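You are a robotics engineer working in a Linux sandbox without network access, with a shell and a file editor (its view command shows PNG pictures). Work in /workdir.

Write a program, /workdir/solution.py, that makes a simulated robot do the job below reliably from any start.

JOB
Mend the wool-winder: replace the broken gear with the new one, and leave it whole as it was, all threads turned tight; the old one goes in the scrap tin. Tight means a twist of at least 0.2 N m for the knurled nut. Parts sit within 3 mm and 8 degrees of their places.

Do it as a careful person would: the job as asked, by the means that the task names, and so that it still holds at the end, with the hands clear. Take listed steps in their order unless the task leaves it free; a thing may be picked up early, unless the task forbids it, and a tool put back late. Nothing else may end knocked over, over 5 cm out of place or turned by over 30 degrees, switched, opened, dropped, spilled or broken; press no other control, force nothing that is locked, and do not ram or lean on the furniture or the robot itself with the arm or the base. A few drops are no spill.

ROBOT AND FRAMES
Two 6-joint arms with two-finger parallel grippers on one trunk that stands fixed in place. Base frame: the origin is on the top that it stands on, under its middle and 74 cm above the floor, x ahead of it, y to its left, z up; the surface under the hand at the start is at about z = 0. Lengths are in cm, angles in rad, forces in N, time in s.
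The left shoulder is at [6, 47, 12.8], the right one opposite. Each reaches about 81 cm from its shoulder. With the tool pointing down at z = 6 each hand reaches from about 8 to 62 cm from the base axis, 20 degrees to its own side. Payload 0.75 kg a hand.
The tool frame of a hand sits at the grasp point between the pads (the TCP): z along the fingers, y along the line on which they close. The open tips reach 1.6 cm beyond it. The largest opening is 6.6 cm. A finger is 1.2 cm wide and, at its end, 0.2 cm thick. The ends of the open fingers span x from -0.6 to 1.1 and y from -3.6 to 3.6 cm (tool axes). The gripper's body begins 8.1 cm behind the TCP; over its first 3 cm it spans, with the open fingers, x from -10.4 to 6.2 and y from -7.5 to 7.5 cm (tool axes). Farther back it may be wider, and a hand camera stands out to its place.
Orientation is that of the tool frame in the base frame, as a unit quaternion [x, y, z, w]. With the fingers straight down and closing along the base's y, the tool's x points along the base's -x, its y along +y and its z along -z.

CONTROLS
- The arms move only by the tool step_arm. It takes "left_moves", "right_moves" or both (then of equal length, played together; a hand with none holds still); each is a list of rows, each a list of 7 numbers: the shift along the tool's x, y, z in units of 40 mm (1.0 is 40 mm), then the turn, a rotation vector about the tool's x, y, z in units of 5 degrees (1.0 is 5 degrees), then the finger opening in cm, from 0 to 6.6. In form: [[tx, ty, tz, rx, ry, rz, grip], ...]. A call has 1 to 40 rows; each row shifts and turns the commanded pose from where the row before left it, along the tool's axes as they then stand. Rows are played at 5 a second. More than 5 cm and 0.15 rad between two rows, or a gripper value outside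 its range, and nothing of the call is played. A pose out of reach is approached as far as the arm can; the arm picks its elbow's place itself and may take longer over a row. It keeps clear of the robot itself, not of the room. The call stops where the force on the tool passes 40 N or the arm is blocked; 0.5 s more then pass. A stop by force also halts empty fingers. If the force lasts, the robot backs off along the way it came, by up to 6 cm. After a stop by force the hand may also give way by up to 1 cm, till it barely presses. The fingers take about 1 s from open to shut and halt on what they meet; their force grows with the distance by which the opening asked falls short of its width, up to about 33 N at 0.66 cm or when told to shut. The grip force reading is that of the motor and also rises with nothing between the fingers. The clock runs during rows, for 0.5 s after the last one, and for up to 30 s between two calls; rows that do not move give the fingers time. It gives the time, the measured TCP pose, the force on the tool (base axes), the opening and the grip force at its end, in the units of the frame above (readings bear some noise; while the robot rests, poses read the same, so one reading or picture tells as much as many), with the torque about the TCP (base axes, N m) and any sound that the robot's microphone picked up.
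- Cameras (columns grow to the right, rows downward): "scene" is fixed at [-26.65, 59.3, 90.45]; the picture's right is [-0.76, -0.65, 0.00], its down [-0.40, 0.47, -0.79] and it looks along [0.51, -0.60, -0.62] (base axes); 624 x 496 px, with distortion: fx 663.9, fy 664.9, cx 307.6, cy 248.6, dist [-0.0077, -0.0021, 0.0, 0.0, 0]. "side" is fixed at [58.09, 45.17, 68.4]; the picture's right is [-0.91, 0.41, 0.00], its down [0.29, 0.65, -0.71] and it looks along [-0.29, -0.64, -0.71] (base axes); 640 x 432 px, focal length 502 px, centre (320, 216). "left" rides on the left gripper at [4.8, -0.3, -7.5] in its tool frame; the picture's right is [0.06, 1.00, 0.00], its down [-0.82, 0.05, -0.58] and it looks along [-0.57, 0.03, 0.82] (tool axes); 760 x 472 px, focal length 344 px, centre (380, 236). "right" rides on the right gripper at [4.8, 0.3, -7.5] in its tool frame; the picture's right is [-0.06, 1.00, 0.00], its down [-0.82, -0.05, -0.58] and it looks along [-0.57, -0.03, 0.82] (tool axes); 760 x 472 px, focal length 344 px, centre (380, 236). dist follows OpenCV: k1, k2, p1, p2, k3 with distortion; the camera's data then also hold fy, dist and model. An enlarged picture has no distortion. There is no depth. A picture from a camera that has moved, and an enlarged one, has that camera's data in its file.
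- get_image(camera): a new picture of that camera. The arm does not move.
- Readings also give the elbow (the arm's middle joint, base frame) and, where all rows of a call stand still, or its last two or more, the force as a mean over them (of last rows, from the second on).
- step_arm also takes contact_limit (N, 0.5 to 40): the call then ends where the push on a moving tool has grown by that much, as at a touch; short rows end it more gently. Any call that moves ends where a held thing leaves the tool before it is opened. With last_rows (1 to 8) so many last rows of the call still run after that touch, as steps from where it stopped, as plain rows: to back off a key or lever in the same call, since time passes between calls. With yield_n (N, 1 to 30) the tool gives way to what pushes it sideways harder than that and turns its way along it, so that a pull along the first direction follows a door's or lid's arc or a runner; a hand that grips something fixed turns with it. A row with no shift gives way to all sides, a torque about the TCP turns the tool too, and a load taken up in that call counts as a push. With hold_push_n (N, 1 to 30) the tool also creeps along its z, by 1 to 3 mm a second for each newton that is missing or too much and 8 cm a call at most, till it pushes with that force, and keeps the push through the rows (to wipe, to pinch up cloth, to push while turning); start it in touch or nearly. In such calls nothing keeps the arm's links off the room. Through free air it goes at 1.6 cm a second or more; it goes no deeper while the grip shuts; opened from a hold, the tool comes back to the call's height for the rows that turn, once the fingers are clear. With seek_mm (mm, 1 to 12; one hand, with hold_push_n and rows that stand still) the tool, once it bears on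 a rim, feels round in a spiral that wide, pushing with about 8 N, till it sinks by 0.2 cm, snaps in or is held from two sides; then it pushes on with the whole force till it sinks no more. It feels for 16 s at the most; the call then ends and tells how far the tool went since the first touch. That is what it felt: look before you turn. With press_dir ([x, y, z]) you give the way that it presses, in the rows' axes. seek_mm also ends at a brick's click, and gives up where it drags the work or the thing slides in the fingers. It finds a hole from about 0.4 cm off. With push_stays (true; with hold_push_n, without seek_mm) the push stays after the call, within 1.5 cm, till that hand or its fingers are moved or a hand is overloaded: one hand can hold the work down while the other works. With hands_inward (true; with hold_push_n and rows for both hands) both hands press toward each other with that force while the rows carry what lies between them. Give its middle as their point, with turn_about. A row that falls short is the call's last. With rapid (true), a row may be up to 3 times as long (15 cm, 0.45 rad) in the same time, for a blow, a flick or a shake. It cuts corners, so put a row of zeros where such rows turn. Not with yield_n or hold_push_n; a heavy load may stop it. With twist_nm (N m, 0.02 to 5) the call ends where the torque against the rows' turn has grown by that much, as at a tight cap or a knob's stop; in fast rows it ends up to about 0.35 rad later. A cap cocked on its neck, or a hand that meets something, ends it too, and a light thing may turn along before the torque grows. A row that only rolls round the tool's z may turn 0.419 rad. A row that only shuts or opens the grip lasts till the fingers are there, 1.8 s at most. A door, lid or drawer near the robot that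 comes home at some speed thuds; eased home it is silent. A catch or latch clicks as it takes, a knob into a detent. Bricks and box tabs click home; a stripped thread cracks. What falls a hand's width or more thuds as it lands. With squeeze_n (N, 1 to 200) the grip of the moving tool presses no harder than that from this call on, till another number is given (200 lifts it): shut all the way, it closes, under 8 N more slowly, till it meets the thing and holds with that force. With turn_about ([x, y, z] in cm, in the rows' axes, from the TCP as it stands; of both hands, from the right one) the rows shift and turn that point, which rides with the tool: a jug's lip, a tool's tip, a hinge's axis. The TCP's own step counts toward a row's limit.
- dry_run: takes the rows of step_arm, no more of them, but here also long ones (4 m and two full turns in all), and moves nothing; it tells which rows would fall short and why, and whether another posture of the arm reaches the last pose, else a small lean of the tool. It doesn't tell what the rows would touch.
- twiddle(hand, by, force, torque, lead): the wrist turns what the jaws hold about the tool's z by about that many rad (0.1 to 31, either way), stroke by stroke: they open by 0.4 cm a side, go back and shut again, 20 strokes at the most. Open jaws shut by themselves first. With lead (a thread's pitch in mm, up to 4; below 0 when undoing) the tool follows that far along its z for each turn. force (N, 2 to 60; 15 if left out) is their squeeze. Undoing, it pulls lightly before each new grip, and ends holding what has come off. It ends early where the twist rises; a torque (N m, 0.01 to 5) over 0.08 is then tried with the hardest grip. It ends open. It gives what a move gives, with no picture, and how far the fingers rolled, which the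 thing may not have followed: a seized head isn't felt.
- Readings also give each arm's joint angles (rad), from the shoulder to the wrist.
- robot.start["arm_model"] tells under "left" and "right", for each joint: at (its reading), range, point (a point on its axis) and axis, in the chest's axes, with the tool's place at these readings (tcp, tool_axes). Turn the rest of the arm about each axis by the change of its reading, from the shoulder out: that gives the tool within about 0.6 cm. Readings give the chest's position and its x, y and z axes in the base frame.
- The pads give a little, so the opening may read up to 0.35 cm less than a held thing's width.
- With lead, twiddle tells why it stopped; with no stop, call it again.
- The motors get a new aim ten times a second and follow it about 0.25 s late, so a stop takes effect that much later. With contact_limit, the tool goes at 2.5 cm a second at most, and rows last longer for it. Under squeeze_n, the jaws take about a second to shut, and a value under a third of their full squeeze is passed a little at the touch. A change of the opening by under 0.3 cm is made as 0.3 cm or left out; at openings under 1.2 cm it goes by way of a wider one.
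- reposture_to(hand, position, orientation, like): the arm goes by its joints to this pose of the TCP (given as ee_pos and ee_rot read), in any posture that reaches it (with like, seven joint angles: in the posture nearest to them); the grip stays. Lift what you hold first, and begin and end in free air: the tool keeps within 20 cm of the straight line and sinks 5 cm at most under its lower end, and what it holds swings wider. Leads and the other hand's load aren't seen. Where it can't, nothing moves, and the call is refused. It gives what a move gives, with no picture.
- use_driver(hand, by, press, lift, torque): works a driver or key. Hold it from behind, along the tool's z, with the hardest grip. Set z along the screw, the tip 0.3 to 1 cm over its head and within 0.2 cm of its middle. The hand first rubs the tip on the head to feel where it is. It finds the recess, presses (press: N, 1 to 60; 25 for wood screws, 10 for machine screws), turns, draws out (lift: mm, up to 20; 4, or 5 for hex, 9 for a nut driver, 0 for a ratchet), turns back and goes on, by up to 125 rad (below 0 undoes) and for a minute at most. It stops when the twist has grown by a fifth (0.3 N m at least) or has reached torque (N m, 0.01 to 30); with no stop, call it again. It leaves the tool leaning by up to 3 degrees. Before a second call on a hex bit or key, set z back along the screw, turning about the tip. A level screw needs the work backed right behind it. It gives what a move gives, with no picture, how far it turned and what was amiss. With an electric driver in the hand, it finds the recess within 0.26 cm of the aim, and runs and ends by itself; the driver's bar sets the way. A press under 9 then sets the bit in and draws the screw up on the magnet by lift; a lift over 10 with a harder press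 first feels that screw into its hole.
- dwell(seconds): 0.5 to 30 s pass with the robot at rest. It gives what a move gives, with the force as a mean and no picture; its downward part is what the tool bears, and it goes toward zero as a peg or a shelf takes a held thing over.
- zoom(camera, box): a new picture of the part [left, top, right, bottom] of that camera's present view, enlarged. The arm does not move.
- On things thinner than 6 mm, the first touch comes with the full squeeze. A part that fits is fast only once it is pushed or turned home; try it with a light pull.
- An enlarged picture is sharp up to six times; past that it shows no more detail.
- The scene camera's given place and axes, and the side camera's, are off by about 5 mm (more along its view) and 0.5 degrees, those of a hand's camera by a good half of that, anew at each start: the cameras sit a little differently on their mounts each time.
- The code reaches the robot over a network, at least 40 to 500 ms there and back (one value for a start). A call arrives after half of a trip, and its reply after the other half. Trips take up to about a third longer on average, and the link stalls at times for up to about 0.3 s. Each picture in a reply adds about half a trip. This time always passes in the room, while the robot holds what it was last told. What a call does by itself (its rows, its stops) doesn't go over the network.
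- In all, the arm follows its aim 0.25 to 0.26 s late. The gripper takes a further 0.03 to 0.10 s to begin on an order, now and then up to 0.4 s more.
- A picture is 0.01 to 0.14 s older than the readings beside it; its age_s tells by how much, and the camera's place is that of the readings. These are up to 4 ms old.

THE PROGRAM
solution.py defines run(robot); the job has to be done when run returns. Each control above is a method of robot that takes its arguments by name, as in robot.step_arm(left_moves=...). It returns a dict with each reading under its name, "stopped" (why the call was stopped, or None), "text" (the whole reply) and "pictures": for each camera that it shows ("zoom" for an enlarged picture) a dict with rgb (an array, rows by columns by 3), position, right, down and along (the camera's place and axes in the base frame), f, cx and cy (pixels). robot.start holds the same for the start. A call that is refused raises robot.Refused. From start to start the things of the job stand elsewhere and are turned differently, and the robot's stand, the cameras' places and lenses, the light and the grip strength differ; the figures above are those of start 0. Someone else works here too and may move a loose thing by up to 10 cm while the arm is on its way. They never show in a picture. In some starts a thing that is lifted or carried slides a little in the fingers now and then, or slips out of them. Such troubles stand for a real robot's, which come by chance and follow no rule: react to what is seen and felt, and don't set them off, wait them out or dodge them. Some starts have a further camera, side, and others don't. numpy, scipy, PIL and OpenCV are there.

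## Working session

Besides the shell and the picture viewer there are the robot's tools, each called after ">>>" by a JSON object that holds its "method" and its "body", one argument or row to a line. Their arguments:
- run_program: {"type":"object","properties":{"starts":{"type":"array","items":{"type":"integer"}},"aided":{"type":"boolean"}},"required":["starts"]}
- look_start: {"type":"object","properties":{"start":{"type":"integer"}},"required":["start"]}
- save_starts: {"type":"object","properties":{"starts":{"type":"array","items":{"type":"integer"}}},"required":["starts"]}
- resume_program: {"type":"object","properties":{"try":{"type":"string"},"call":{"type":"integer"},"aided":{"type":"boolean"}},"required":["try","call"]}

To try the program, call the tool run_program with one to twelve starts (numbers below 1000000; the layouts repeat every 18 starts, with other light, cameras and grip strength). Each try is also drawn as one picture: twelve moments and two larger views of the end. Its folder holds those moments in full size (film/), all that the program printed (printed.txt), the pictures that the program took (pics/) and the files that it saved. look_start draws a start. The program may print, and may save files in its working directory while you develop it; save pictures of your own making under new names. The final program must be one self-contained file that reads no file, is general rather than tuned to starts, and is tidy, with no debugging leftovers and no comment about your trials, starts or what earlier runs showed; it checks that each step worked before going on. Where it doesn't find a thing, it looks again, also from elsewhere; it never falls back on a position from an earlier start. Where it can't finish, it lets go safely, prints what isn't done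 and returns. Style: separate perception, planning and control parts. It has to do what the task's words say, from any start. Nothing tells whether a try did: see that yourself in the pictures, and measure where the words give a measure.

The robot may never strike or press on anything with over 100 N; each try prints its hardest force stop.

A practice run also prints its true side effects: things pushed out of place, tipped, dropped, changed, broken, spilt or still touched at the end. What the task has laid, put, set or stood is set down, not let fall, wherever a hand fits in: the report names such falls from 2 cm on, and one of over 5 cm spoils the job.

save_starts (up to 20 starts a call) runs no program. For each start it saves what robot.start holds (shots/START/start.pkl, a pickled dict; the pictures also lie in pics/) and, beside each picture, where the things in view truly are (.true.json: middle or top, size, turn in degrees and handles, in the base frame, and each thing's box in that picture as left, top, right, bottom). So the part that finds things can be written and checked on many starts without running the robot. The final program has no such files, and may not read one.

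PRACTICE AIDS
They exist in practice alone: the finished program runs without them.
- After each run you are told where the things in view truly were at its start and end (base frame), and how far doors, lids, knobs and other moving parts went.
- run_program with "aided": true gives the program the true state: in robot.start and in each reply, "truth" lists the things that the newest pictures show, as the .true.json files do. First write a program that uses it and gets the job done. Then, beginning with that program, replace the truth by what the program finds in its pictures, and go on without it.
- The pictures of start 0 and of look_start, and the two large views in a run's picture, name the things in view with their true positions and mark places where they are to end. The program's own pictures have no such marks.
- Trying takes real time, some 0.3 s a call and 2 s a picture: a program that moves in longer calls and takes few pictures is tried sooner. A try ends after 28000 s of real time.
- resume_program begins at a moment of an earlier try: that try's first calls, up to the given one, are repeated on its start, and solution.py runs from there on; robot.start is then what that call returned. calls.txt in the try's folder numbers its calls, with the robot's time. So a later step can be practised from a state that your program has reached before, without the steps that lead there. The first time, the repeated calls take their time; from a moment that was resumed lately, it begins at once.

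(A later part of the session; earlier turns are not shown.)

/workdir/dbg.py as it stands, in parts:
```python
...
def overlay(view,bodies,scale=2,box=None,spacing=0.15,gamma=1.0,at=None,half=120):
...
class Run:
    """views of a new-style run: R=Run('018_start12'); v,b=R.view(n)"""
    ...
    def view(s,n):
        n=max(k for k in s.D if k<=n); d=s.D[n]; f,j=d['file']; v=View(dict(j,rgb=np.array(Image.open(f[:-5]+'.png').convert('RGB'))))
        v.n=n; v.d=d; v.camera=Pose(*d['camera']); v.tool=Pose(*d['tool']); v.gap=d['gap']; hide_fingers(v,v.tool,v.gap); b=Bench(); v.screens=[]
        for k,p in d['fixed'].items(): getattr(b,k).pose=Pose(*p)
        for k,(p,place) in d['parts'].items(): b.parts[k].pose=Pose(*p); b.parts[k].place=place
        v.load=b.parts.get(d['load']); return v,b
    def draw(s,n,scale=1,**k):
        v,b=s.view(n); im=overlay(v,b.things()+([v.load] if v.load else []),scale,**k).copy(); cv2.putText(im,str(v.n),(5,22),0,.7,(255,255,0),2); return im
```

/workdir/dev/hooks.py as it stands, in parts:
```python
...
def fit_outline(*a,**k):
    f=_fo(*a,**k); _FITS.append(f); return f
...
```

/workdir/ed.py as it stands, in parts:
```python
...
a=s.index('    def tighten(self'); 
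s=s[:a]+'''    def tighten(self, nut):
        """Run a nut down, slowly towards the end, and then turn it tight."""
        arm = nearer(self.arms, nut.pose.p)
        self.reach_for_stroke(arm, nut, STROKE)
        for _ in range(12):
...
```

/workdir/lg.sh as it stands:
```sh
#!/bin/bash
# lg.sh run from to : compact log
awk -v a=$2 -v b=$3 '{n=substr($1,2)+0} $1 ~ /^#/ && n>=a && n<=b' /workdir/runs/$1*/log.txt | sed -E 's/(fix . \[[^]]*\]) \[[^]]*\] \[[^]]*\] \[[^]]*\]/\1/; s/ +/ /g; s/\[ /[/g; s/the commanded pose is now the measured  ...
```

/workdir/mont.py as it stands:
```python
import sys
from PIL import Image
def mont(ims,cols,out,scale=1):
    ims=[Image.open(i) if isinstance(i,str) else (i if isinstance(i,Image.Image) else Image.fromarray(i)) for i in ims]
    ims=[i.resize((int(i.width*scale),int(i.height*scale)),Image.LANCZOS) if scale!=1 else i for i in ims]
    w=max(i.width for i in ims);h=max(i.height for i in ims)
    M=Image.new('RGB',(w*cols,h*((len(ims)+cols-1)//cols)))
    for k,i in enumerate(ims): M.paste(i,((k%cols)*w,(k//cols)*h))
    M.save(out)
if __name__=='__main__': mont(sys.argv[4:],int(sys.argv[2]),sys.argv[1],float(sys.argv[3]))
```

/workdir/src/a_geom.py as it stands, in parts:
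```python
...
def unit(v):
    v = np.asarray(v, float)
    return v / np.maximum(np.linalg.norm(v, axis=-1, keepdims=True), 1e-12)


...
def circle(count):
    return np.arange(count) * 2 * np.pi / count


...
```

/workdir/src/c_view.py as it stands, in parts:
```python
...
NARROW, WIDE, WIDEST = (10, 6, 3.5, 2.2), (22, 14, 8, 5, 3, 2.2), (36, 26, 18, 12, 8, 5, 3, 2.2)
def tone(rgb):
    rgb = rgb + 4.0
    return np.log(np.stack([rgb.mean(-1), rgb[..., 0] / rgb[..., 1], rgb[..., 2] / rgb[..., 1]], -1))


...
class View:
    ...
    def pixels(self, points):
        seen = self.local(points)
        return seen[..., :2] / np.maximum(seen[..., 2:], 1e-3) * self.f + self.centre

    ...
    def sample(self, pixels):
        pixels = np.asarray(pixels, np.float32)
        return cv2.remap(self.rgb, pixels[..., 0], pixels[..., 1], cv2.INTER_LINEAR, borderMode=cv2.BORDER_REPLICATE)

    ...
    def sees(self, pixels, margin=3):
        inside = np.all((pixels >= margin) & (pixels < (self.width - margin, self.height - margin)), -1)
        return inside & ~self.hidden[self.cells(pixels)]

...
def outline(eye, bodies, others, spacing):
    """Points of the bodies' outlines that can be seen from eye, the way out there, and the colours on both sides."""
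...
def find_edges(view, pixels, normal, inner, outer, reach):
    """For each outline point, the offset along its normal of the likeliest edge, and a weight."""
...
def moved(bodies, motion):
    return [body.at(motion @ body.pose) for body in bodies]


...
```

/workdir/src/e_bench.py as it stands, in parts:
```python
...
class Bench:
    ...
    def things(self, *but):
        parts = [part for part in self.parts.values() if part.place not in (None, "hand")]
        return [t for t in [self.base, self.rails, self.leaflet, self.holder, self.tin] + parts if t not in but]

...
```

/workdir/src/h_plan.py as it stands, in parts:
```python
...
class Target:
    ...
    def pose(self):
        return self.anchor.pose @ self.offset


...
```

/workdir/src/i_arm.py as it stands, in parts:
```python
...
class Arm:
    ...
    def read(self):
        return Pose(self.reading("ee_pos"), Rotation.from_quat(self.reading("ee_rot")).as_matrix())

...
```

```bash
cd /workdir && ./lg.sh 026_start10 419 442 200; cat > /tmp/a.py <<'E'
exec(open('/workdir/dbg.py').read())
R=Run('026_start10')
ims=[]
for n in (422,424,440,450):
    v,b=R.view(n); ims.append(R.draw(n,2,at=b.parts['broken gear'].pose.p,half=130))
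mont(ims,2,'/workdir/v/a.png',1)
E
python3 /tmp/a.py
```

```text
#419 locate bridge True [1.00/303] [39.68 -40.03 0.86] est-true [-0.09 -0.14 -0.02] true_in_W [39.64 12.16 1.3 ] yaw -100/-100 tilt 0/0
#419 == checkpoint ('bridge', 'board') time 540.5 cpu 37
#419 STEP ('broken gear', 'tin')
#419 take broken gear from seat left pitch 0 -> tin [47.97 8.5 1.37]
#420 travel r [30. -40. 23.] top 23.0 miss [-0.06 0.05 -0.27] t 543.2
#421 travel l [30.99 1.12 7.41] top 22.8 miss [0.17 0.11 0.76] t 547.2
#422 fix l [0.90/472] 
#422 on_seat broken gear True [0.83/64] h 0.04 est-true [-0.07 -0.03 0.03] true_in_W [-1. 0.02 3.3 ] yaw 11/11 tilt 0/0
#423 settle 1 [-0. 0.16 0.22] 0.7deg
#424 fix l [0.87/418] 
#424 on_seat broken gear False [0.47/36 0.45/35 0.22/17 0.11/10 0.03/3] h 0.04 est-true [-0.07 -0.03 0.03] true_in_W [-1. 0.02 3.3 ] yaw 11/11 tilt 0/0
#424 TROUBLE in line_up the broken gear is not to be seen on its seat []
#424 RECOVER () {'set_down': False}
#426 travel l [31.12 1.05 12.83] top 12.8 miss [0.03 -0.07 -1.33] t 551.4
#426 take broken gear from seat left pitch 0 -> tin [47.97 8.5 1.37]
#427 travel l [31.04 1.15 7.45] top 11.5 miss [0.13 -0.14 0. ] t 552.7
#428 fix l [0.87/438] 
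#428 on_seat broken gear True [0.82/63] h 0.06 est-true [-0.08 -0.03 0.05] true_in_W [-1. 0.02 3.3 ] yaw 11/11 tilt 0/0
#433 settle 5 [-0.03 -0.07 -0.01] 0.3deg
#434 fix l [0.86/421] 
#434 on_seat broken gear False [0.45/35 0.45/35 0.17/13 0.16/14 0.09/8] h 0.06 est-true [-0.08 -0.03 0.05] true_in_W [-1. 0.02 3.3 ] yaw 11/11 tilt 0/0
#434 TROUBLE in line_up the broken gear is not to be seen on its seat []
#434 RECOVER () {'set_down': True}
#436 travel l [31.07 1.29 12.95] top 12.9 miss [0.06 -0.02 -1.33] t 559.8
#436 take broken gear from seat left pitch 0 -> tin [47.97 8.5 1.37]
#437 travel l [31.03 1.15 7.47] top 11.6 miss [0.26 -0.08 0.55] t 561.1
#438 fix l [0.88/452] 
#438 on_seat broken gear True [0.86/66] h 0.07 est-true [-0.07 -0.03 0.07] true_in_W [-1. 0.02 3.3 ] yaw 11/11 tilt 0/0
#439 settle 1 [0. 0.05 -0.22] 0.5deg
#440 fix l [0.87/429] 
#440 on_seat broken gear False [0.45/35 0.45/35 0.19/15 0.14/12 0.06/5] h 0.07 est-true [-0.07 -0.03 0.07] true_in_W [-1. 0.02 3.3 ] yaw 11/11 tilt 0/0
#440 TROUBLE in line_up the broken gear is not to be seen on its seat []
#440 RECOVER () {'set_down': False}
#442 travel l [31.01 1.19 13.17] top 13.2 miss [0.06 -0.07 -0.97] t 565.0
#442 take broken gear from seat left pitch 0 -> tin [47.97 8.5 1.37]
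```

View /workdir/v/a.png

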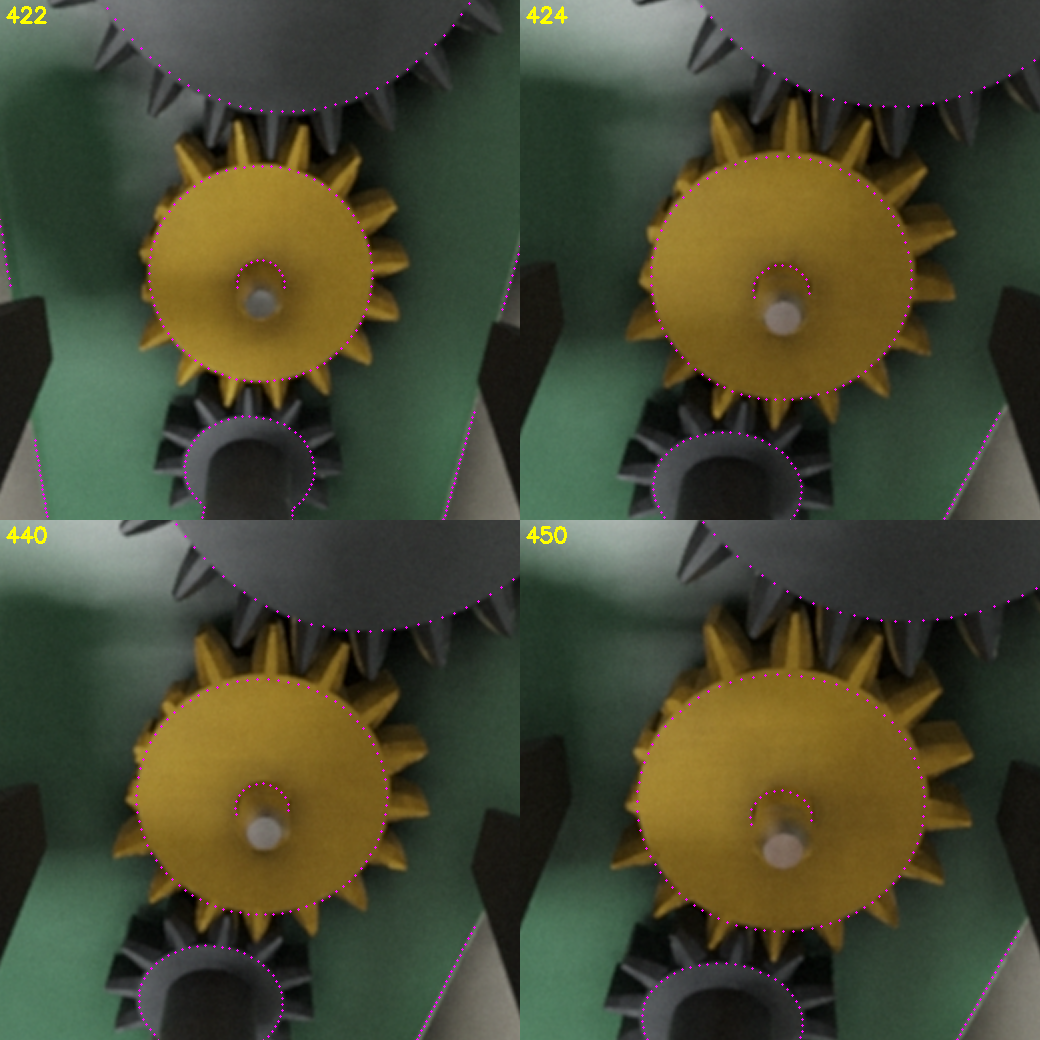

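```bash
cd /workdir && cat > /tmp/a.py <<'E'
exec(open('/workdir/dbg.py').read())
for run in ('026_start10','026_start0','026_start5','026_start13'):
    R=Run(run); G={'left':[],'right':[]}
    for n in R.D:
        v,b=R.view(n); G[v.d['side']].append([n,*v.grey])
        if run=='026_start10' and n in (422,424,440,450):
            p=b.parts['broken gear']; px=v.pixels(p.pose(np.c_[1.6*np.cos(circle(8)),1.6*np.sin(circle(8)),np.full(8,1.2)]))
            print(n,v.grey,(tone(v.sample(px[None]))[0]-v.grey).mean(0))
    for s,g in G.items():
        g=np.array(g); print(run,s,len(g),np.percentile(g[:,1:],[0,5,25,50,75,95,100],axis=0).T.round(2).tolist())
R=Run('026_start10')
mont([R.draw(n) for n in (422,424)],2,'/workdir/v/a.png',.8)
E
python3 /tmp/a.py
```

```text
422 [ 4.91  0.02 -0.09] [-0.25  0.19 -0.95]
424 [ 4.86  0.02 -0.09] [-0.35  0.21 -0.94]
440 [ 4.88  0.02 -0.09] [-0.33  0.21 -0.93]
450 [ 4.91  0.02 -0.09] [-0.41  0.22 -0.96]
026_start10 left 45 [[4.49, 4.5, 4.58, 4.87, 4.92, 5.01, 5.09], [0.02, 0.02, 0.02, 0.02, 0.02, 0.03, 0.03], [-0.13, -0.13, -0.12, -0.09, -0.09, -0.08, -0.08]]
026_start10 right 52 [[4.36, 4.69, 4.77, 4.81, 4.85, 4.87, 4.91], [0.02, 0.02, 0.02, 0.02, 0.02, 0.02, 0.03], [-0.15, -0.12, -0.11, -0.11, -0.11, -0.1, -0.1]]
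026_start0 left 67 [[4.5, 4.57, 4.74, 4.85, 4.91, 4.98, 5.02], [0.04, 0.04, 0.04, 0.04, 0.05, 0.06, 0.06], [-0.15, -0.15, -0.14, -0.11, -0.11, -0.11, -0.11]]
026_start0 right 180 [[4.34, 4.5, 4.73, 4.78, 4.81, 4.87, 4.93], [-0.01, -0.01, -0.0, -0.0, -0.0, 0.01, 0.01], [-0.12, -0.11, -0.08, -0.08, -0.08, -0.07, -0.07]]
026_start5 left 54 [[4.62, 4.74, 5.03, 5.1, 5.13, 5.19, 5.21], [0.05, 0.05, 0.05, 0.05, 0.05, 0.08, 0.08], [-0.22, -0.21, -0.15, -0.14, -0.14, -0.13, -0.13]]
026_start5 right 255 [[4.6, 4.86, 4.95, 5.0, 5.04, 5.09, 5.16], [0.03, 0.03, 0.04, 0.04, 0.04, 0.05, 0.06], [-0.2, -0.16, -0.14, -0.13, -0.13, -0.13, -0.11]]
026_start13 left 80 [[4.64, 4.77, 4.87, 4.91, 4.96, 5.02, 5.08], [0.06, 0.06, 0.06, 0.06, 0.07, 0.07, 0.08], [-0.16, -0.15, -0.14, -0.14, -0.13, -0.12, -0.12]]
026_start13 right 140 [[4.7, 4.9, 4.99, 5.03, 5.07, 5.11, 5.14], [0.01, 0.01, 0.01, 0.01, 0.01, 0.02, 0.04], [-0.12, -0.1, -0.08, -0.08, -0.08, -0.08, -0.07]]
```

View /workdir/v/a.png

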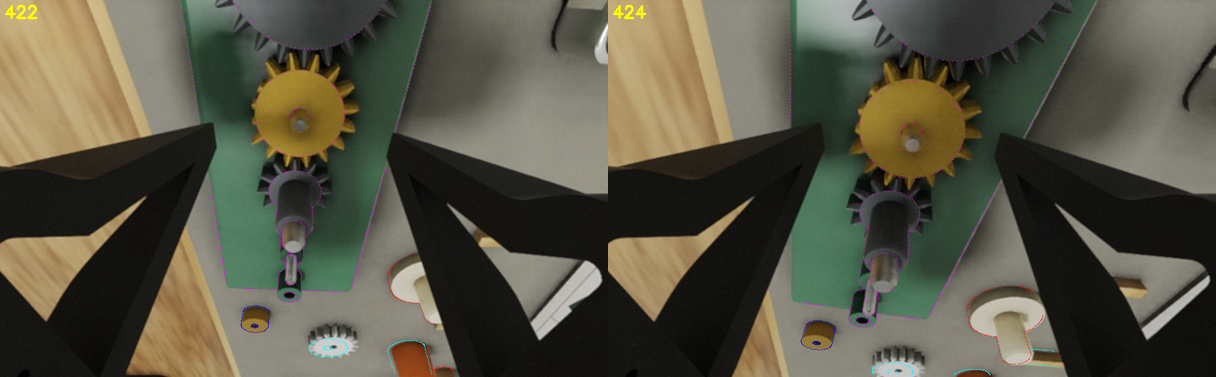

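```bash
cd /workdir && cat > /tmp/a.py <<'E'
exec(open('/workdir/dbg.py').read())
R=Run('026_start10')
def edges_img(v,bodies,others,at,half=130,scale=2,reach=2.2,behind=None):
    im=overlay(v,[],scale).copy()
    P,out,inner,outer=outline(v.camera.p,bodies,others,0.2); k=v.sees(v.pixels(P)); P,out,inner,outer=P[k],out[k],inner[k],outer[k]
    sight,px=P-v.camera.p,v.pixels(P); normal=unit((np.cross(np.cross(sight,out),sight)@v.camera.R)[:,:2]/v.f)
    off,w=find_edges(v,px,normal,inner,outer,reach)
    for p,o,ww,nn in zip(px,off,w,normal):
        cv2.circle(im,tuple(int(x) for x in (p+.5)*scale),2,(0,255,0) if ww>0 and abs(o)<1.5 else (255,255,0) if ww>0 else (255,0,0),-1)
    c=np.clip(v.pixels(np.array(at,float)),half,(v.width-half,v.height-half)); box=[c[0]-half,c[1]-half,c[0]+half,c[1]+half]
    return im[int(box[1]*scale):int(box[3]*scale),int(box[0]*scale):int(box[2]*scale)]
ims=[]
for n in (422,424):
    v,b=R.view(n); p=b.parts['broken gear']
    f=fit_outline(v,[p],b.things(p),(0.03,0.03,0.3,.003,.003,.1),p.pose.p,NARROW); print(f.share,f.count,f.motion(p.pose.p)-p.pose.p)
    ims.append(edges_img(v,moved([p],f.motion),b.things(p),p.pose.p))
mont(ims,2,'/workdir/v/a.png',1)
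E
python3 /tmp/a.py; sed -n '/^def edges_img/,/return im\[/p' /tmp/a.py >> dbg.py
```

```text
0.8571428571428571 66 [-0.01  0.02  0.04]
0.5194805194805194 40 [-0.    0.   -0.01]
```

View /workdir/v/a.png

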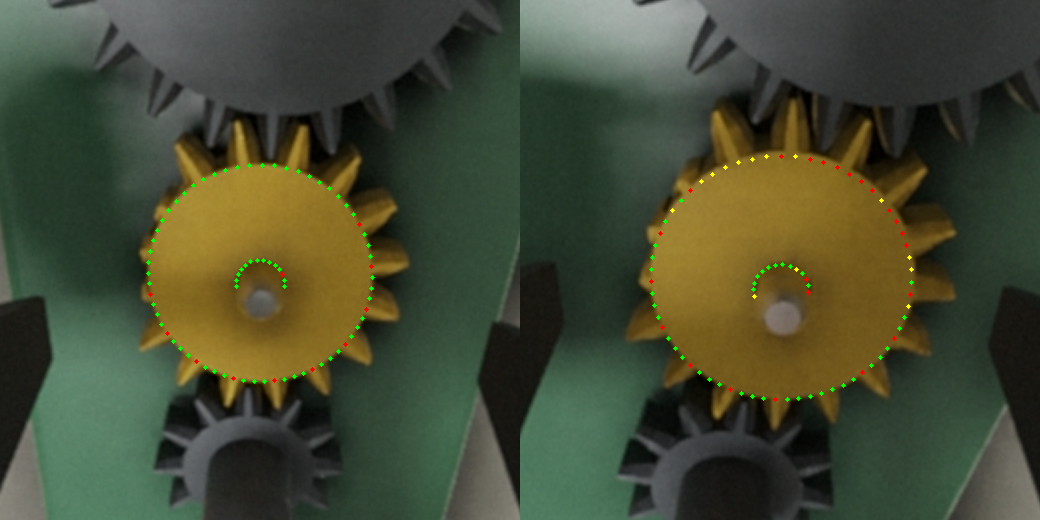

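```bash
cd /workdir && ./lg.sh 026_start13 459 603 170 | grep -vE "settle|mesh" | sed -E 's/\[[0-9./ ]+\] hold/hold/' | head -90
```

```text
#459 travel l [30. 40. 23.] top 23.0 miss [0.19 -0.15 0.12] t 678.6
#460 travel r [38.38 -21.43 5.72] top 22.8 miss [-0.3 -0.22 0.78] t 681.6
#461 locate new gear True [0.85/74 0.84/73] [38.09 -21.67 0.91] est-true [0.04 -0.04 0.02] true_in_W [22.17 4.78 1.5 ] yaw -10/80 tilt 0/0
#464 locate new gear True [0.85/74 0.86/75] [38.08 -21.65 0.86] est-true [0.03 -0.05 -0.03] true_in_W [22.17 4.78 1.5 ] yaw -10/80 tilt 0/0
#467 locate new gear True [0.86/75 0.86/75] [38.06 -21.67 0.89] est-true [0.04 -0.07 -0. ] true_in_W [22.17 4.78 1.5 ] yaw -10/80 tilt 0/0
#469 slide r -1.63 True 2 moved [-0.02 0. -1.67] push 0 F [-4.4 -3.5 2. ] gap 6.6
#470 locate new gear True [0.85/74 0.85/74] [38.07 -21.64 0.84] est-true [0.01 -0.06 -0.05] true_in_W [22.17 4.78 1.5 ] yaw -10/80 tilt 0/0
#471 grip 0.0 5.24 17.4 [-2.9 -0.8 6.8]
#477 slide r 1.68 True 6 moved [-0.39 -0.32 1.62] push 2 F [1.3 1.7 -6.7] gap 5.24
#478 load hold [0.17 0. 1.69] d [-0.05 0. -0.11] gap 5.24
#478 put new gear seat
#479 travel r [29.32 0.44 11.36] top 11.7 miss [0.08 -0.14 0.89] t 702.8
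#480 load hold [0.17 0. 1.69] d [-0.05 0. -0.11] gap 5.24
#480 fix r [0.88/379] est-true [0.04 0.03 0.05] true_in_W [-0.9 0.07 11.1 ] yaw 0/90 tilt 1/1 
#482 load hold [0.17 -0. 1.69] d [-0.05 -0. -0.11] gap 5.24
#482 fix r [0.82/271 0.82/272] est-true [-0. 0.06 0.09] true_in_W [-1.02 -0.01 8.8 ] yaw 11/100 tilt 1/1 
#483 load hold [0.17 -0. 1.69] d [-0.05 -0. -0.12] gap 5.24
#483 fix r [0.83/273 0.83/273] est-true [-0.01 0.06 0.09] true_in_W [-1.02 -0.01 8.8 ] yaw 11/100 tilt 1/1 
#486 load hold [0.17 -0. 1.68] d [-0.05 -0. -0.12] gap 5.24
#486 fix r [0.84/246 0.84/246] est-true [0.04 0.03 0.15] true_in_W [-1.02 -0.01 5.5 ] yaw 11/101 tilt 1/1 
#489 load hold [0.18 -0. 1.68] d [-0.05 -0. -0.12] gap 5.24
#489 fix r [0.85/249 0.85/250] est-true [0.07 -0.01 0.17] true_in_W [-1.12 0.01 5.5 ] yaw 12/101 tilt 1/1 
#492 slide r -0.70 True 3 moved [-0. 0.03 -0.71] push 0 F [3. 7.8 3.2] gap 5.24
#493 load hold [0.17 -0. 1.69] d [-0.05 -0. -0.11] gap 5.24
#493 fix r [0.84/240 0.84/240] est-true [0.08 0. 0.1 ] true_in_W [-1.12 0.01 4.8 ] yaw 12/101 tilt 1/1 
#498 slide r -2.49 False 5 moved [0.02 -0.01 -0.54] push 4 F [0.2 2.4 9.2] gap 5.24
#499 load hold [0.17 0. 1.69] d [-0.05 0. -0.11] gap 5.24
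#499 fix r [0.75/204 0.75/203] est-true [0.08 -0.01 0.08] true_in_W [-1.12 0.01 4.3 ] yaw 12/101 tilt 1/1 
#500 wiggle (0.3, 0.1) [-0.01 0.01 -0.01] [-6.4 -11.9 4.4]
#502 push r -5.8 [0.01 -0. -0.01] [1.7 8.5 16. ]
#502 slide r -1.92 False 2 moved [0.04 -0. -0.02] push 6 F [1.7 8.5 16. ] gap 5.24
#503 load hold [0.21 0. 1.75] d [-0.01 0. -0.06] gap 5.24
#503 fix r [0.76/202 0.76/201] est-true [0. -0.01 -0.01] true_in_W [-1.02 -0.01 4.3 ] yaw 12/102 tilt 1/1 
#504 wiggle (0.5, 0.1) [-0.01 0.01 0.04] [-5.9 -9.2 4.7]
#505 push r -5.8 [-0.01 -0.01 0. ] [4.2 11.4 16.9]
#506 push r -7.0 [0.01 0. 0. ] [3.5 11.3 16.9]
#506 slide r -1.88 False 2 moved [0.01 -0.01 0. ] push 7 F [3.5 11.3 16.9] gap 5.24
#507 load hold [0.2 0.01 1.77] d [-0.02 0.01 -0.04] gap 5.24
#507 fix r [0.77/201 0.77/201] est-true [-0.01 -0.02 0. ] true_in_W [-1.02 -0.01 4.3 ] yaw 12/102 tilt 2/1 
#508 wiggle (0.7, 0.1) [0. 0. 0.01] [-4.8 -8.9 7. ]
#509 push r -7.0 [0.01 0.01 -0.03] [2.4 7.6 15.3]
#510 push r -8.2 [-0. 0. 0.] [0.6 5.6 14. ]
#510 slide r -1.86 False 2 moved [0.01 0.01 -0.03] push 8 F [0.6 5.6 14. ] gap 5.24
#511 load hold [0.2 0.01 1.77] d [-0.02 0.01 -0.04] gap 5.24
#511 fix r [0.77/194 0.57/152 0.70/165 0.77/195] est-true [-0.01 0. 0. ] true_in_W [-1.02 -0.01 4.3 ] yaw 12/101 tilt 2/1 
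#516 push r 5.5 [0.01 -0. 0.03] [-0.3 2.8 -5.8]
#517 push r 8.0 [0.23 0.11 0.41] [0.3 -0.3 -6.6]
#518 push r 5.871713772103959 [0.13 0.18 0.48] [-1.7 -3.3 -6.5]
#518 slide r 1.61 True 7 moved [0.37 0.27 1.75] push 6 F [-1.7 -3.3 -6.5] gap 5.24
#519 load hold [0.19 0. 1.78] d [-0.03 0. -0.03] gap 5.24
#519 fix r [0.80/224 0.83/233] est-true [-0.03 0.07 0.05] true_in_W [-1.26 0.34 6. ] yaw 12/101 tilt 3/2 
#525 load hold [0.19 0. 1.77] d [-0.03 0. -0.03] gap 5.24
#525 fix r [0.82/252 0.80/246] est-true [-0.01 0.07 0.02] true_in_W [-1.02 -0.01 5.7 ] yaw 9/99 tilt 1/1 
#531 load hold [0.19 0. 1.77] d [-0.03 0. -0.03] gap 5.24
#531 fix r [0.82/254 0.82/254] est-true [0.03 0.06 0.03] true_in_W [-1.04 -0.11 5.7 ] yaw 10/99 tilt 1/1 
#533 slide r -0.76 True 2 moved [0.09 0.08 -0.79] push 0 F [0.4 3. 4.2] gap 5.24
#534 load hold [0.19 0. 1.77] d [-0.03 0. -0.03] gap 5.24
#534 fix r [0.80/230 0.81/231] est-true [-0.05 0.06 0.02] true_in_W [-1.02 -0.01 4.8 ] yaw 10/100 tilt 1/1 
#538 slide r -2.45 False 4 moved [-0.02 0.06 -0.58] push 4 F [-6. -9.2 9.1] gap 5.24
#539 load hold [0.2 0. 1.77] d [-0.02 0. -0.03] gap 5.24
#539 fix r [0.76/199 0.58/163 0.65/159 0.77/201] est-true [0.03 0.02 0.05] true_in_W [-1.12 0.01 4.3 ] yaw 10/100 tilt 2/0 
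#540 wiggle (0.3, 0.1) [0.05 0.02 -0.03] [-3.7 -3.7 10.8]
#542 push r -5.8 [0. -0. -0.01] [3.6 9.1 14.6]
#542 slide r -1.86 False 2 moved [0.01 -0.01 -0.01] push 6 F [3.6 9.1 14.6] gap 5.24
#543 load hold [0.28 -0. 1.82] d [0.06 -0. 0.01] gap 5.24
#543 fix r [0.80/212 0.80/212] est-true [-0.05 0.03 -0.04] true_in_W [-1.02 -0.01 4.3 ] yaw 12/101 tilt 2/1 
#544 wiggle (0.5, 0.1) [0.01 -0. 0.02] [-5.5 -9.1 6.5]
#545 push r -5.8 [0.04 0.01 -0.02] [3.5 7.4 19.1]
#546 push r -7.0 [0.01 0.01 0.01] [2.5 8.3 16.4]
#546 slide r -1.82 False 2 moved [0.05 0.02 -0.01] push 7 F [2.5 8.3 16.4] gap 5.24
#547 load hold [0.25 0.01 1.86] d [0.03 0.01 0.05] gap 5.24
#547 fix r [0.74/188 0.57/150 0.64/150 0.74/188] est-true [-0.06 0.1 -0.07] true_in_W [-1.02 -0.01 4.3 ] yaw 12/101 tilt 3/1 
#548 wiggle (0.7, 0.1) [-0.03 -0.01 0.03] [-5.1 -9.7 8.9]
#549 push r -7.0 [0.04 0.01 -0.03] [3.2 9.3 18.8]
#550 push r -8.2 [0. 0.01 0. ] [3. 9.4 20.5]
#550 slide r -1.81 False 2 moved [0.04 0.02 -0.03] push 8 F [3. 9.4 20.5] gap 5.24
#551 load hold [0.38 -0. 1.72] d [0.16 -0. -0.08] gap 5.24
#551 fix r [0.78/189 0.56/144 0.63/144 0.78/187] est-true [-0.01 0.01 0.05] true_in_W [-1.02 -0.01 4.3 ] yaw 12/102 tilt 1/1 
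#555 push r 5.5 [0.05 0.07 0.19] [-2. -3.6 -7.5]
#556 push r 5.5 [0.04 0.14 0.25] [-0.5 -0.8 -4.2]
#557 push r 5.0109199709360475 [0.08 0.12 0.14] [0.5 0.4 -4.5]
#558 push r 8.0 [0.17 0.35 0.78] [-0.9 -0.5 -4.6]
#558 slide r 1.53 True 7 moved [0.32 0.62 1.98] push 8 F [-0.9 -0.5 -4.6] gap 5.24
#559 load hold [0.39 -0.01 1.72] d [0.17 -0.01 -0.08] gap 5.24
#559 fix r [0.80/217 0.81/218] est-true [0.06 0. 0.03] true_in_W [-1.65 0.41 6.3 ] yaw 12/101 tilt 1/1 
#566 load hold [0.39 -0. 1.72] d [0.17 -0. -0.09] gap 5.24
#566 fix r [0.81/245 0.81/245] est-true [0.06 -0. 0.07] true_in_W [-1.1 0.11 5.7 ] yaw 8/97 tilt 0/1 
#568 slide r -0.81 True 2 moved [-0.15 0.01 -0.79] push 0 F [3.1 5. 3. ] gap 5.24
#569 load hold [0.38 -0. 1.72] d [0.16 -0. -0.08] gap 5.24
#569 fix r [0.79/214 0.79/215] est-true [0.06 -0.09 0.04] true_in_W [-1.1 0.11 4.9 ] yaw 8/97 tilt 0/0 
```

```bash
cd /workdir && ./lg.sh 026_start13 478 603 170 | grep -E "mesh" | cut -c1-90 | awk 'NR%2==0' | head -14;  ./lg.sh 026_start13 583 603 170| grep -v mesh | sed -E 's/\[[0-9./ ]+\] hold/hold/'; cat > /tmp/a.py <<'E'
exec(open('/workdir/dbg.py').read())
R=Run('026_start13')
ims=[]
for n in (489,499,511,603):
    v,b=R.view(n); p=b.parts['new gear']; im=overlay(v,[],2,at=p.pose.p,half=160,gamma=.7).copy(); cv2.putText(im,str(n),(5,22),0,.7,(255,255,0),2); ims.append(im)
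mont(ims,2,'/workdir/v/a.png',.9)
E
python3 /tmp/a.py
```

```text
#482 mesh -10.8 |1.41| [('w', -79.0), ('l', -79.0), ('s', -79.0)]
#486 mesh -10.6 |1.51| [('w', -79.0), ('l', -79.0), ('s', -79.0)]
#493 mesh -10.8 |1.42| [('w', -79.0), ('l', -79.0), ('s', -79.0)]
#503 mesh 9.9 |1.26| [('w', -79.0), ('l', -78.0), ('s', -78.0)]
#511 mesh 9.3 |1.26| [('w', -79.0), ('l', -78.0), ('s', -78.0)]
#525 mesh 9.7 |1.51| [('w', -79.0), ('l', -78.0), ('s', -77.0)]
#534 mesh 9.6 |1.49| [('w', -79.0), ('l', -78.0), ('s', -77.0)]
#543 mesh 8.7 |1.51| [('w', -79.0), ('l', -77.0), ('s', -76.0)]
#551 mesh 8.4 |1.45| [('w', -79.0), ('l', -76.0), ('s', -79.0)]
#566 mesh 8.3 |1.65| [('w', -79.0), ('l', -76.0), ('s', -77.0)]
#574 mesh 8.1 |1.58| [('w', -79.0), ('l', -76.0), ('s', -77.0)]
#582 mesh 8.7 |1.65| [('w', -79.0), ('l', -77.0), ('s', -79.0)]
#583 wiggle (0.7, 0.1) [-0.1 0. -0.17] [-2.5 -5.7 6.3]
#584 push r -7.0 [-0.01 0. -0.03] [4.4 8.6 19.2]
#585 push r -8.2 [0. 0.01 -0.03] [4.9 11.1 18.8]
#585 slide r -1.72 False 2 moved [-0. 0.01 -0.06] push 8 F [4.9 11.1 18.8] gap 5.2
#586 load hold [0.67 -0.01 1.76] d [-0. 0. 0.] gap 5.2
#586 fix r [0.78/186 0.54/135 0.62/144 0.77/183] est-true [0.01 -0.01 0.06] true_in_W [-1.12 -0. 4.1 ] yaw 14/104 tilt 1/0 
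#590 push r 5.5 [-0. 0. 0.05] [-1.4 -5.4 -11. ]
#591 push r 8.0 [-0.01 -0.01 0.08] [-2.1 -4.5 -10.4]
#591 slide r 1.75 False 5 moved [0.04 -0.03 0.47] push 8 F [-2.1 -4.5 -10.4] gap 5.2
#591 TROUBLE in insert the new gear does not go in []
#591 RECOVER () {'set_down': False}
#595 slide r -3.00 False 4 moved [-0.01 0.02 -0.45] push 4 F [-4.3 -7.8 9.8] gap 5.2
#595 release
#597 grip 6.55 6.6 0.1 [-0.8 -3.8 3.7]
#601 push r 5.5 [0.09 0.22 0.28] [-0.2 -0.2 -5.2]
#602 push r 4.706447295704477 [0.14 0.22 0.27] [-1.3 -3.2 -4.7]
#602 slide r 1.70 True 5 moved [0.3 0.43 1.82] push 5 F [-1.3 -3.2 -4.7] gap 6.6
#603 fix r [0.70/283 0.70/286 0.71/289 0.70/285 0.71/289 0.42/187 0.38/151] 
#603 on_seat new gear True [0.13/10 0.75/58 0.75/58 0.15/13 0.06/5] h 0.07 est-true [0.07 -0.02 0.06] true_in_W [-1.12 -0. 3.3 ] yaw 15/105 tilt 0/0
#603 == checkpoint ('new gear', 'seat') time 842.2 cpu 47
#603 STEP ('bridge', 'seat')
#603 take bridge from board right pitch 0 -> seat [29.37 -0.81 4.2 ]
```

View /workdir/v/a.png

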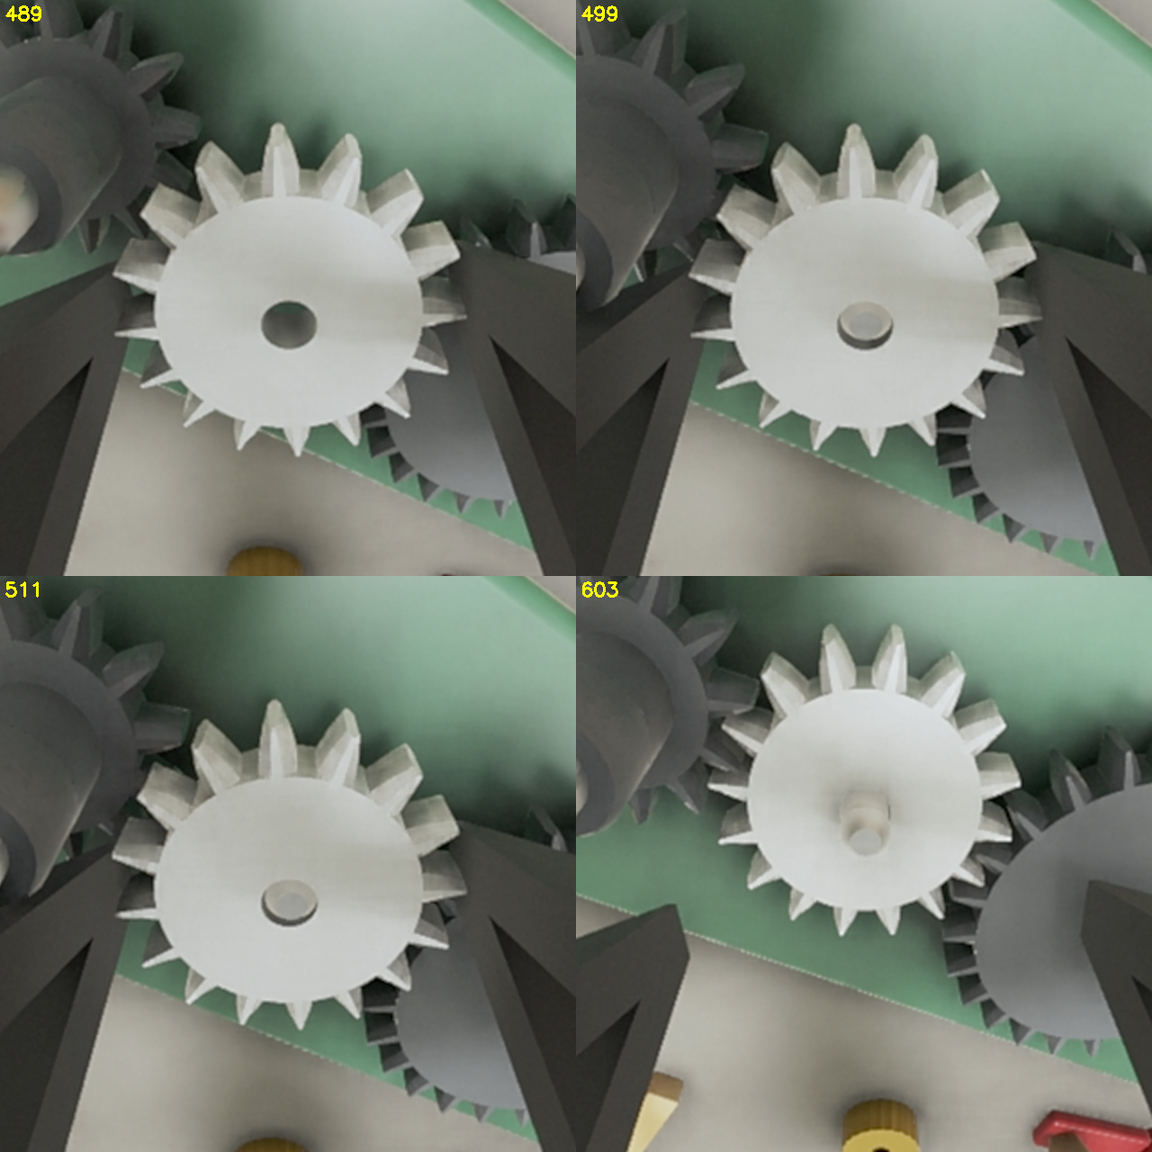

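```bash
cd /workdir && ./lg.sh 026_start0 490 546 170 | sed -E 's/\[[0-9./ ]+\] hold/hold/' | head -50; cat > /tmp/a.py <<'E'
exec(open('/workdir/dbg.py').read())
R=Run('026_start0')
print([n for n in R.D if 490<n<547 or 1125<n<1135])
E
python3 /tmp/a.py
```

```text
#492 settle 5 [0.07 -0.03 -0.21] 0.1deg
#493 locate broken gear True [0.92/80] [22.73 1.39 1. ] est-true [-0.2 -0.18 0.09] true_in_W [-12.2 -11.1 1.5] yaw -41/-42 tilt 0/0
#496 slide l -1.81 True 3 moved [0.07 0.04 -1.98] push 0 F [-0.4 3.9 1.3] gap 6.6
#497 locate broken gear True [0.94/82] [22.73 1.41 0.98] est-true [-0.21 -0.18 0.07] true_in_W [-12.2 -11.1 1.5] yaw -41/-42 tilt 0/0
#498 grip 0.0 5.25 18.8 [-3.7 9.2 2.3]
#502 slide l 1.63 True 4 moved [-0.08 0.45 1.69] push 2 F [1.8 -6.7 -3.2] gap 5.25
#503 load hold [0.26 -0.01 2.08] d [0. 0. 0.] gap 5.25
#503 put broken gear tin
#504 travel l [42.49 14.57 12.48] top 12.5 miss [-0.23 -0.11 0.02] t 753.9
#505 load hold [0.26 -0.01 2.11] d [-0. -0. 0.03] gap 5.25
#505 locate tin True [1.00/71] [42.49 14.75 0.66] est-true [-0.08 -0.13 -0.25] true_in_W [-25.7 8.6 2.3] yaw 3/3 tilt 0/0
#506 travel l [42.61 14.61 6.37] top 12.5 miss [0.1 -0.3 1.46] t 756.1
#507 load hold [0.25 -0. 2.1 ] d [-0.01 0. 0.02] gap 5.25
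#510 settle 3 [0.01 0.08 0.09] 0.5deg
#518 slide l -4.00 False 8 moved [0.34 -0.35 -1.73] push 4 F [2.4 -1. 4.1] gap 5.22
#518 TROUBLE in put something is in the way of the broken gear []
#518 RECOVER () {'set_down': False}
#525 push l 5.5 [-0.08 -0.02 0.02] [-0.7 1.7 -5.1]
#525 slide l 2.00 True 6 moved [-0.27 -0.1 1.91] push 6 F [-0.7 1.7 -5.1] gap 5.22
#525 put broken gear tin
#526 travel l [42.61 14.61 12.16] top 12.2 miss [-0.1 -0.13 -1.04] t 779.8
#527 load hold [0.28 -0.01 2.32] d [0.02 -0. 0.24] gap 5.22
#527 locate tin True [0.98/64] [42.51 14.74 0.65] est-true [-0.07 -0.11 -0.26] true_in_W [-25.7 8.6 2.3] yaw 3/3 tilt 0/0
#528 travel l [42.62 14.61 6.58] top 11.1 miss [0.22 -0.37 1.26] t 781.8
#529 load hold [0.28 -0. 2.3 ] d [0.02 0. 0.23] gap 5.22
#531 settle 2 [0.05 -0.06 0.29] 0.3deg
#542 slide l -3.81 False 11 moved [0.21 -0.27 -2.29] push 4 F [0.7 0.2 9.3] gap 5.22
#542 release
#544 grip 5.75 5.72 0.0 [0. 0.3 -0.5]
#545 slide l 1.70 True 1 moved [0.01 -0.05 1.65] push 0 F [-2. 1.6 -5.8] gap 5.72
#546 locate broken gear True [0.97/84] [42.68 14.49 1.33] est-true [-0.13 -0.34 0.02] true_in_W [-25.4 9. 1.9] yaw -19/-19 tilt 1/0
#546 == checkpoint ('broken gear', 'tin') time 801.6 cpu 34
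#546 STEP ('new gear', 'seat')
#546 take new gear from board right pitch 0 -> seat [33.99 -9.96 2.7 ]
[493, 497, 503, 505, 507, 527, 529, 546, 1132]
```

```bash
cd /workdir && ./lg.sh 026_start0 1000 1134 170 | grep -v -E "load|push r" | head -90
```

```text
#1000 settle 6 [0.06 0. 0.07] 1.1deg
#1001 fix r [0.96/216 0.93/141 1.00/75] est-true [-0.1 -0. -0.19] true_in_W [-9. -0.1 10. ] yaw -0/-0 tilt 1/4 
#1005 slide r -0.69 False 4 moved [-0.12 -0.19 -0.46] push 4 F [7.8 10.1 14.7] gap 2.42
#1006 fix r [0.97/211 0.96/139 0.99/73] est-true [-0.1 0.04 -0.11] true_in_W [-8.8 -0.3 9.5] yaw -0/-0 tilt 2/4 
#1009 slide r -1.72 False 3 moved [-0. 0.05 -0.01] push 4 F [7.6 7.9 16.3] gap 2.42
#1010 fix r [0.96/209 0.94/135 1.00/74] est-true [-0.02 0.05 -0.1 ] true_in_W [-8.9 -0.3 9.5] yaw -0/-0 tilt 2/3 
#1011 wiggle (0.3, 0.02) [-0.07 -0.11 0. ] [-3.6 -6.3 7.5]
#1013 slide r -1.67 False 2 moved [0.02 0.03 -0.02] push 6 F [3.3 3.1 14.3] gap 2.42
#1014 fix r [0.96/209 0.94/135 1.00/74] est-true [-0.05 0.12 -0.17] true_in_W [-8.8 -0.4 9.6] yaw -1/-0 tilt 3/3 
#1015 wiggle (0.5, 0.02) [-0.03 -0.07 -0.01] [-0.6 -2.8 11.8]
#1017 slide r -1.67 False 2 moved [-0.01 0.02 -0.01] push 7 F [3. 1.1 14.7] gap 2.42
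#1018 fix r [0.97/210 0.96/137 1.00/74] est-true [-0.08 0.1 -0.15] true_in_W [-8.7 -0.4 9.6] yaw -1/-1 tilt 4/3 
#1019 wiggle (0.7, 0.02) [-0.08 -0.14 0.02] [-3.9 -4.6 11.8]
#1021 slide r -1.70 False 2 moved [-0. 0.12 -0.04] push 8 F [1. 1.5 12.5] gap 2.42
#1022 fix r [0.96/208 0.95/136 0.99/73] est-true [-0.02 0.14 -0.13] true_in_W [-8.69 -0.5 9.6 ] yaw -2/-1 tilt 4/3 
#1024 slide r 0.74 True 2 moved [-0.18 0.2 0.83] push 0 F [3.5 4.6 -3.9] gap 2.42
#1025 fix r [0.96/235 0.93/158 0.97/74] est-true [-0.1 0.1 -0.11] true_in_W [-8.79 -0.6 10.4 ] yaw -2/-1 tilt 4/3 
#1031 settle 6 [0.04 -0.02 -0.15] 0.9deg
#1032 fix r [0.97/225 0.95/148 0.99/76] est-true [-0.03 0.12 -0.19] true_in_W [-9.1 -0.2 10.3] yaw -0/1 tilt 1/4 
#1036 slide r -0.90 False 4 moved [-0.15 -0.26 -0.69] push 4 F [7.5 9. 15.9] gap 2.42
#1037 fix r [0.97/211 0.96/139 0.99/72] est-true [-0.08 0.09 -0.12] true_in_W [-8.8 -0.4 9.5] yaw 0/1 tilt 1/4 
#1040 slide r -1.68 False 3 moved [0.01 0.01 -0.01] push 4 F [3.3 2.6 13.5] gap 2.42
#1041 fix r [0.97/212 0.96/139 0.99/72] est-true [-0.07 0.09 -0.1 ] true_in_W [-8.8 -0.4 9.5] yaw 0/1 tilt 2/4 
#1042 wiggle (0.3, 0.02) [-0.06 -0.08 0.03] [-3.9 -7.2 7.5]
#1044 slide r -1.69 False 2 moved [0.04 0.03 -0.02] push 6 F [6.1 7.4 16.3] gap 2.42
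#1045 fix r [0.96/210 0.94/137 1.00/73] est-true [-0.03 0.06 -0.09] true_in_W [-8.8 -0.4 9.5] yaw -0/1 tilt 3/4 
#1046 wiggle (0.5, 0.02) [-0.06 -0.05 -0.02] [-3.5 -4.5 9.2]
#1048 slide r -1.67 False 2 moved [-0. 0.03 -0.02] push 7 F [5.1 5.7 15.1] gap 2.42
#1049 fix r [0.96/208 0.94/134 1.00/74] est-true [-0.07 0.13 -0.16] true_in_W [-8.69 -0.5 9.6 ] yaw -1/-0 tilt 3/4 
#1050 wiggle (0.7, 0.02) [-0.02 -0.08 0.02] [-2. -3.3 12.5]
#1052 slide r -1.68 False 2 moved [-0.02 0.08 -0.03] push 8 F [9. 10.1 18. ] gap 2.42
#1053 fix r [0.95/207 0.93/134 0.99/72] est-true [0.06 0.09 -0.12] true_in_W [-8.79 -0.5 9.6 ] yaw -1/-0 tilt 4/4 
#1054 slide r 0.73 True 1 moved [0.06 0.16 0.71] push 0 F [-6.7 -9.2 -3.4] gap 2.42
#1055 fix r [0.94/222 0.92/146 0.97/76] est-true [0.02 0.07 -0.14] true_in_W [-8.9 -0.4 10.3] yaw -1/-0 tilt 4/3 
#1061 settle 6 [0.09 0.17 0.29] 0.9deg
#1062 fix r [0.96/211 0.95/139 0.97/72] est-true [0.01 0.06 -0.18] true_in_W [-9. -0.1 9.7] yaw -0/1 tilt 1/5 
#1068 settle 6 [0.05 0.01 0.01] 0.3deg
#1069 fix r [0.96/213 0.95/141 0.97/73] est-true [0.01 0.04 -0.15] true_in_W [-9.1 -0. 10. ] yaw 0/1 tilt 0/4 
#1072 slide r -0.71 True 3 moved [0.18 0.11 -0.78] push 0 F [-4.8 -6.4 -0.1] gap 2.42
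#1073 fix r [0.96/217 0.95/146 1.00/73] est-true [0.07 0.07 -0.13] true_in_W [-9.3 0.09 9.2 ] yaw 0/1 tilt 0/4 
#1078 slide r -1.38 False 5 moved [-0.04 0.09 -0.69] push 4 F [4.6 5.8 10.9] gap 2.42
#1079 fix r [0.94/214 0.94/147 0.94/67] est-true [-0.04 0.09 -0.1 ] true_in_W [-9.3 0.02 8.5 ] yaw 0/1 tilt 1/4 
#1083 !! step_arm {} | None | heard: snap
#1083 slide r -1.50 True 4 moved [-0.08 -0.07 -0.13] push 16 F [1.9 1.3 22. ] gap 2.42
#1083 release
#1085 grip 3.8 3.83 0.0 [-2.7 -3.6 -2.9]
#1087 slide r 2.45 True 2 moved [0.05 0.05 2.5 ] push 0 F [-0.8 -2. -5. ] gap 3.83
#1088 fix r [0.82/311 0.83/316 0.80/240 0.95/77] 
#1088 on_seat crank True [0.56/70 0.65/80 0.34/39 0.33/36 0.27/32] h -0.02 est-true [-0.12 0.09 -0.03] true_in_W [-9. -0.07 8.5 ] yaw -0/1 tilt 0/0
#1088 == checkpoint ('crank', 'seat') time 1579.8 cpu 62
#1088 STEP ('turntable', 'seat')
#1088 take turntable from board right pitch 0 -> seat [33.99 -14.22 6.7 ]
#1089 travel r [26.96 -38.65 8.37] top 15.2 miss [0.05 0.19 0.39] t 1587.0
#1090 locate turntable True [0.96/96] [27.31 -38.69 0.94] est-true [-0.24 0.1 0.05] true_in_W [27.94 -6.76 2.9 ] yaw 93/94 tilt 1/0
#1092 settle 2 [-0.06 -0.06 -0.11] 0.4deg
#1093 locate turntable True [0.96/90] [27.29 -38.68 0.91] est-true [-0.25 0.08 0.02] true_in_W [27.94 -6.76 2.9 ] yaw 93/94 tilt 1/0
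#1097 slide r -3.13 True 4 moved [0.14 0. -3.03] push 0 F [0.4 0.2 4.8] gap 3.83
#1098 locate turntable True [1.00/73] [27.34 -38.71 0.92] est-true [-0.23 0.13 0.03] true_in_W [27.94 -6.76 2.9 ] yaw 93/94 tilt 1/0
#1099 settle 1 [0.02 -0.09 -0.02] 0.8deg
#1100 grip 0.0 2.05 32.9 [-0.1 0.3 0.7]
#1102 slide r 1.61 True 2 moved [-0.02 0.11 1.58] push 0 F [-7.1 -1.7 -2.8] gap 2.05
#1103 put turntable seat
#1104 travel r [34. -13.93 13.2 ] top 17.0 miss [-0.07 -0.34 0.38] t 1606.1
#1105 fix r [0.86/360 0.85/253 0.94/109] est-true [0.02 -0.01 0.03] true_in_W [3.5 -0.13 12.3 ] yaw 180/-180 tilt 1/1 
#1107 settle 2 [0.15 0.08 -0.15] 0.8deg
#1108 fix r [0.86/358 0.83/242 0.94/112] est-true [-0.12 0.04 0.03] true_in_W [3.31 -0.24 10.2 ] yaw -180/-180 tilt 1/1 
#1111 settle 3 [-0.02 0.02 -0.01] 0.6deg
#1112 fix r [0.88/360 0.84/247 0.94/108] est-true [-0.09 0.03 -0.03] true_in_W [3.2 -0.04 10.1 ] yaw -180/-180 tilt 1/1 
#1116 slide r -0.76 False 4 moved [-0.07 -0.05 -0.65] push 4 F [3. 3.1 2.7] gap 2.05
#1117 fix r [0.86/347 0.82/233 0.95/115] est-true [-0.14 0.06 -0. ] true_in_W [3.3 -0.14 9.4 ] yaw -180/-180 tilt 1/1 
#1121 slide r -1.54 False 4 moved [0.11 0.14 -0.6 ] push 4 F [-5.7 -8.4 7.5] gap 2.05
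#1122 fix r [0.86/337 0.81/222 0.95/113] est-true [-0.13 -0.02 0.02] true_in_W [3.1 0.06 8.8 ] yaw -180/-180 tilt 1/1 
#1127 !! step_arm {} | None | heard: snap
#1127 slide r -1.50 True 5 moved [0.03 -0.02 -0.12] push 20 F [-0.3 -1.6 23. ] gap 2.05
#1127 release
#1129 grip 3.3499999999999996 3.35 0.0 [0.5 1. -1.9]
#1131 slide r 3.10 True 2 moved [0.03 0.1 3.2 ] push 0 F [-1.9 -2.5 -6. ] gap 3.35
#1132 fix r [0.86/507 0.85/377 0.91/136] 
#1132 on_seat turntable False [0.39/26 0.42/28 0.34/22 0.05/3 0.08/5] h 0.01 est-true [-0.22 0.1 0.01] true_in_W [3.2 -0.04 8.7 ] yaw -180/-180 tilt 1/0
#1132 TROUBLE in release the turntable is not to be seen on its seat []
#1132 RECOVER () {'set_down': False}
#1134 travel r [34.4 -13.3 19.82] top 19.8 miss [-0. -0. -0.76] t 1639.5
#1134 == checkpoint ('turntable', 'seat') time 1639.5 cpu 63
#1134 STEP ('cone', 'seat')
#1134 take cone from board right pitch 0 -> seat [33.99 -14.22 7.7 ]
```

```bash
cd /workdir && cat > /tmp/a.py <<'E'
exec(open('/workdir/dbg.py').read())
R=Run('026_start0')
ims=[]
for n in (945,954,966,979,994,1088):
    v,b=R.view(n); p=b.parts['crank']; 
    im=edges_img(v,[p],b.things(p),p.pose([-2,0,1.5]),half=170,scale=1.5).copy(); cv2.putText(im,str(n),(5,22),0,.7,(255,255,0),2); ims.append(im[:505,:505])
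mont(ims,3,'/workdir/v/a.png',1)
E
python3 /tmp/a.py
```

```text
(no output)
```

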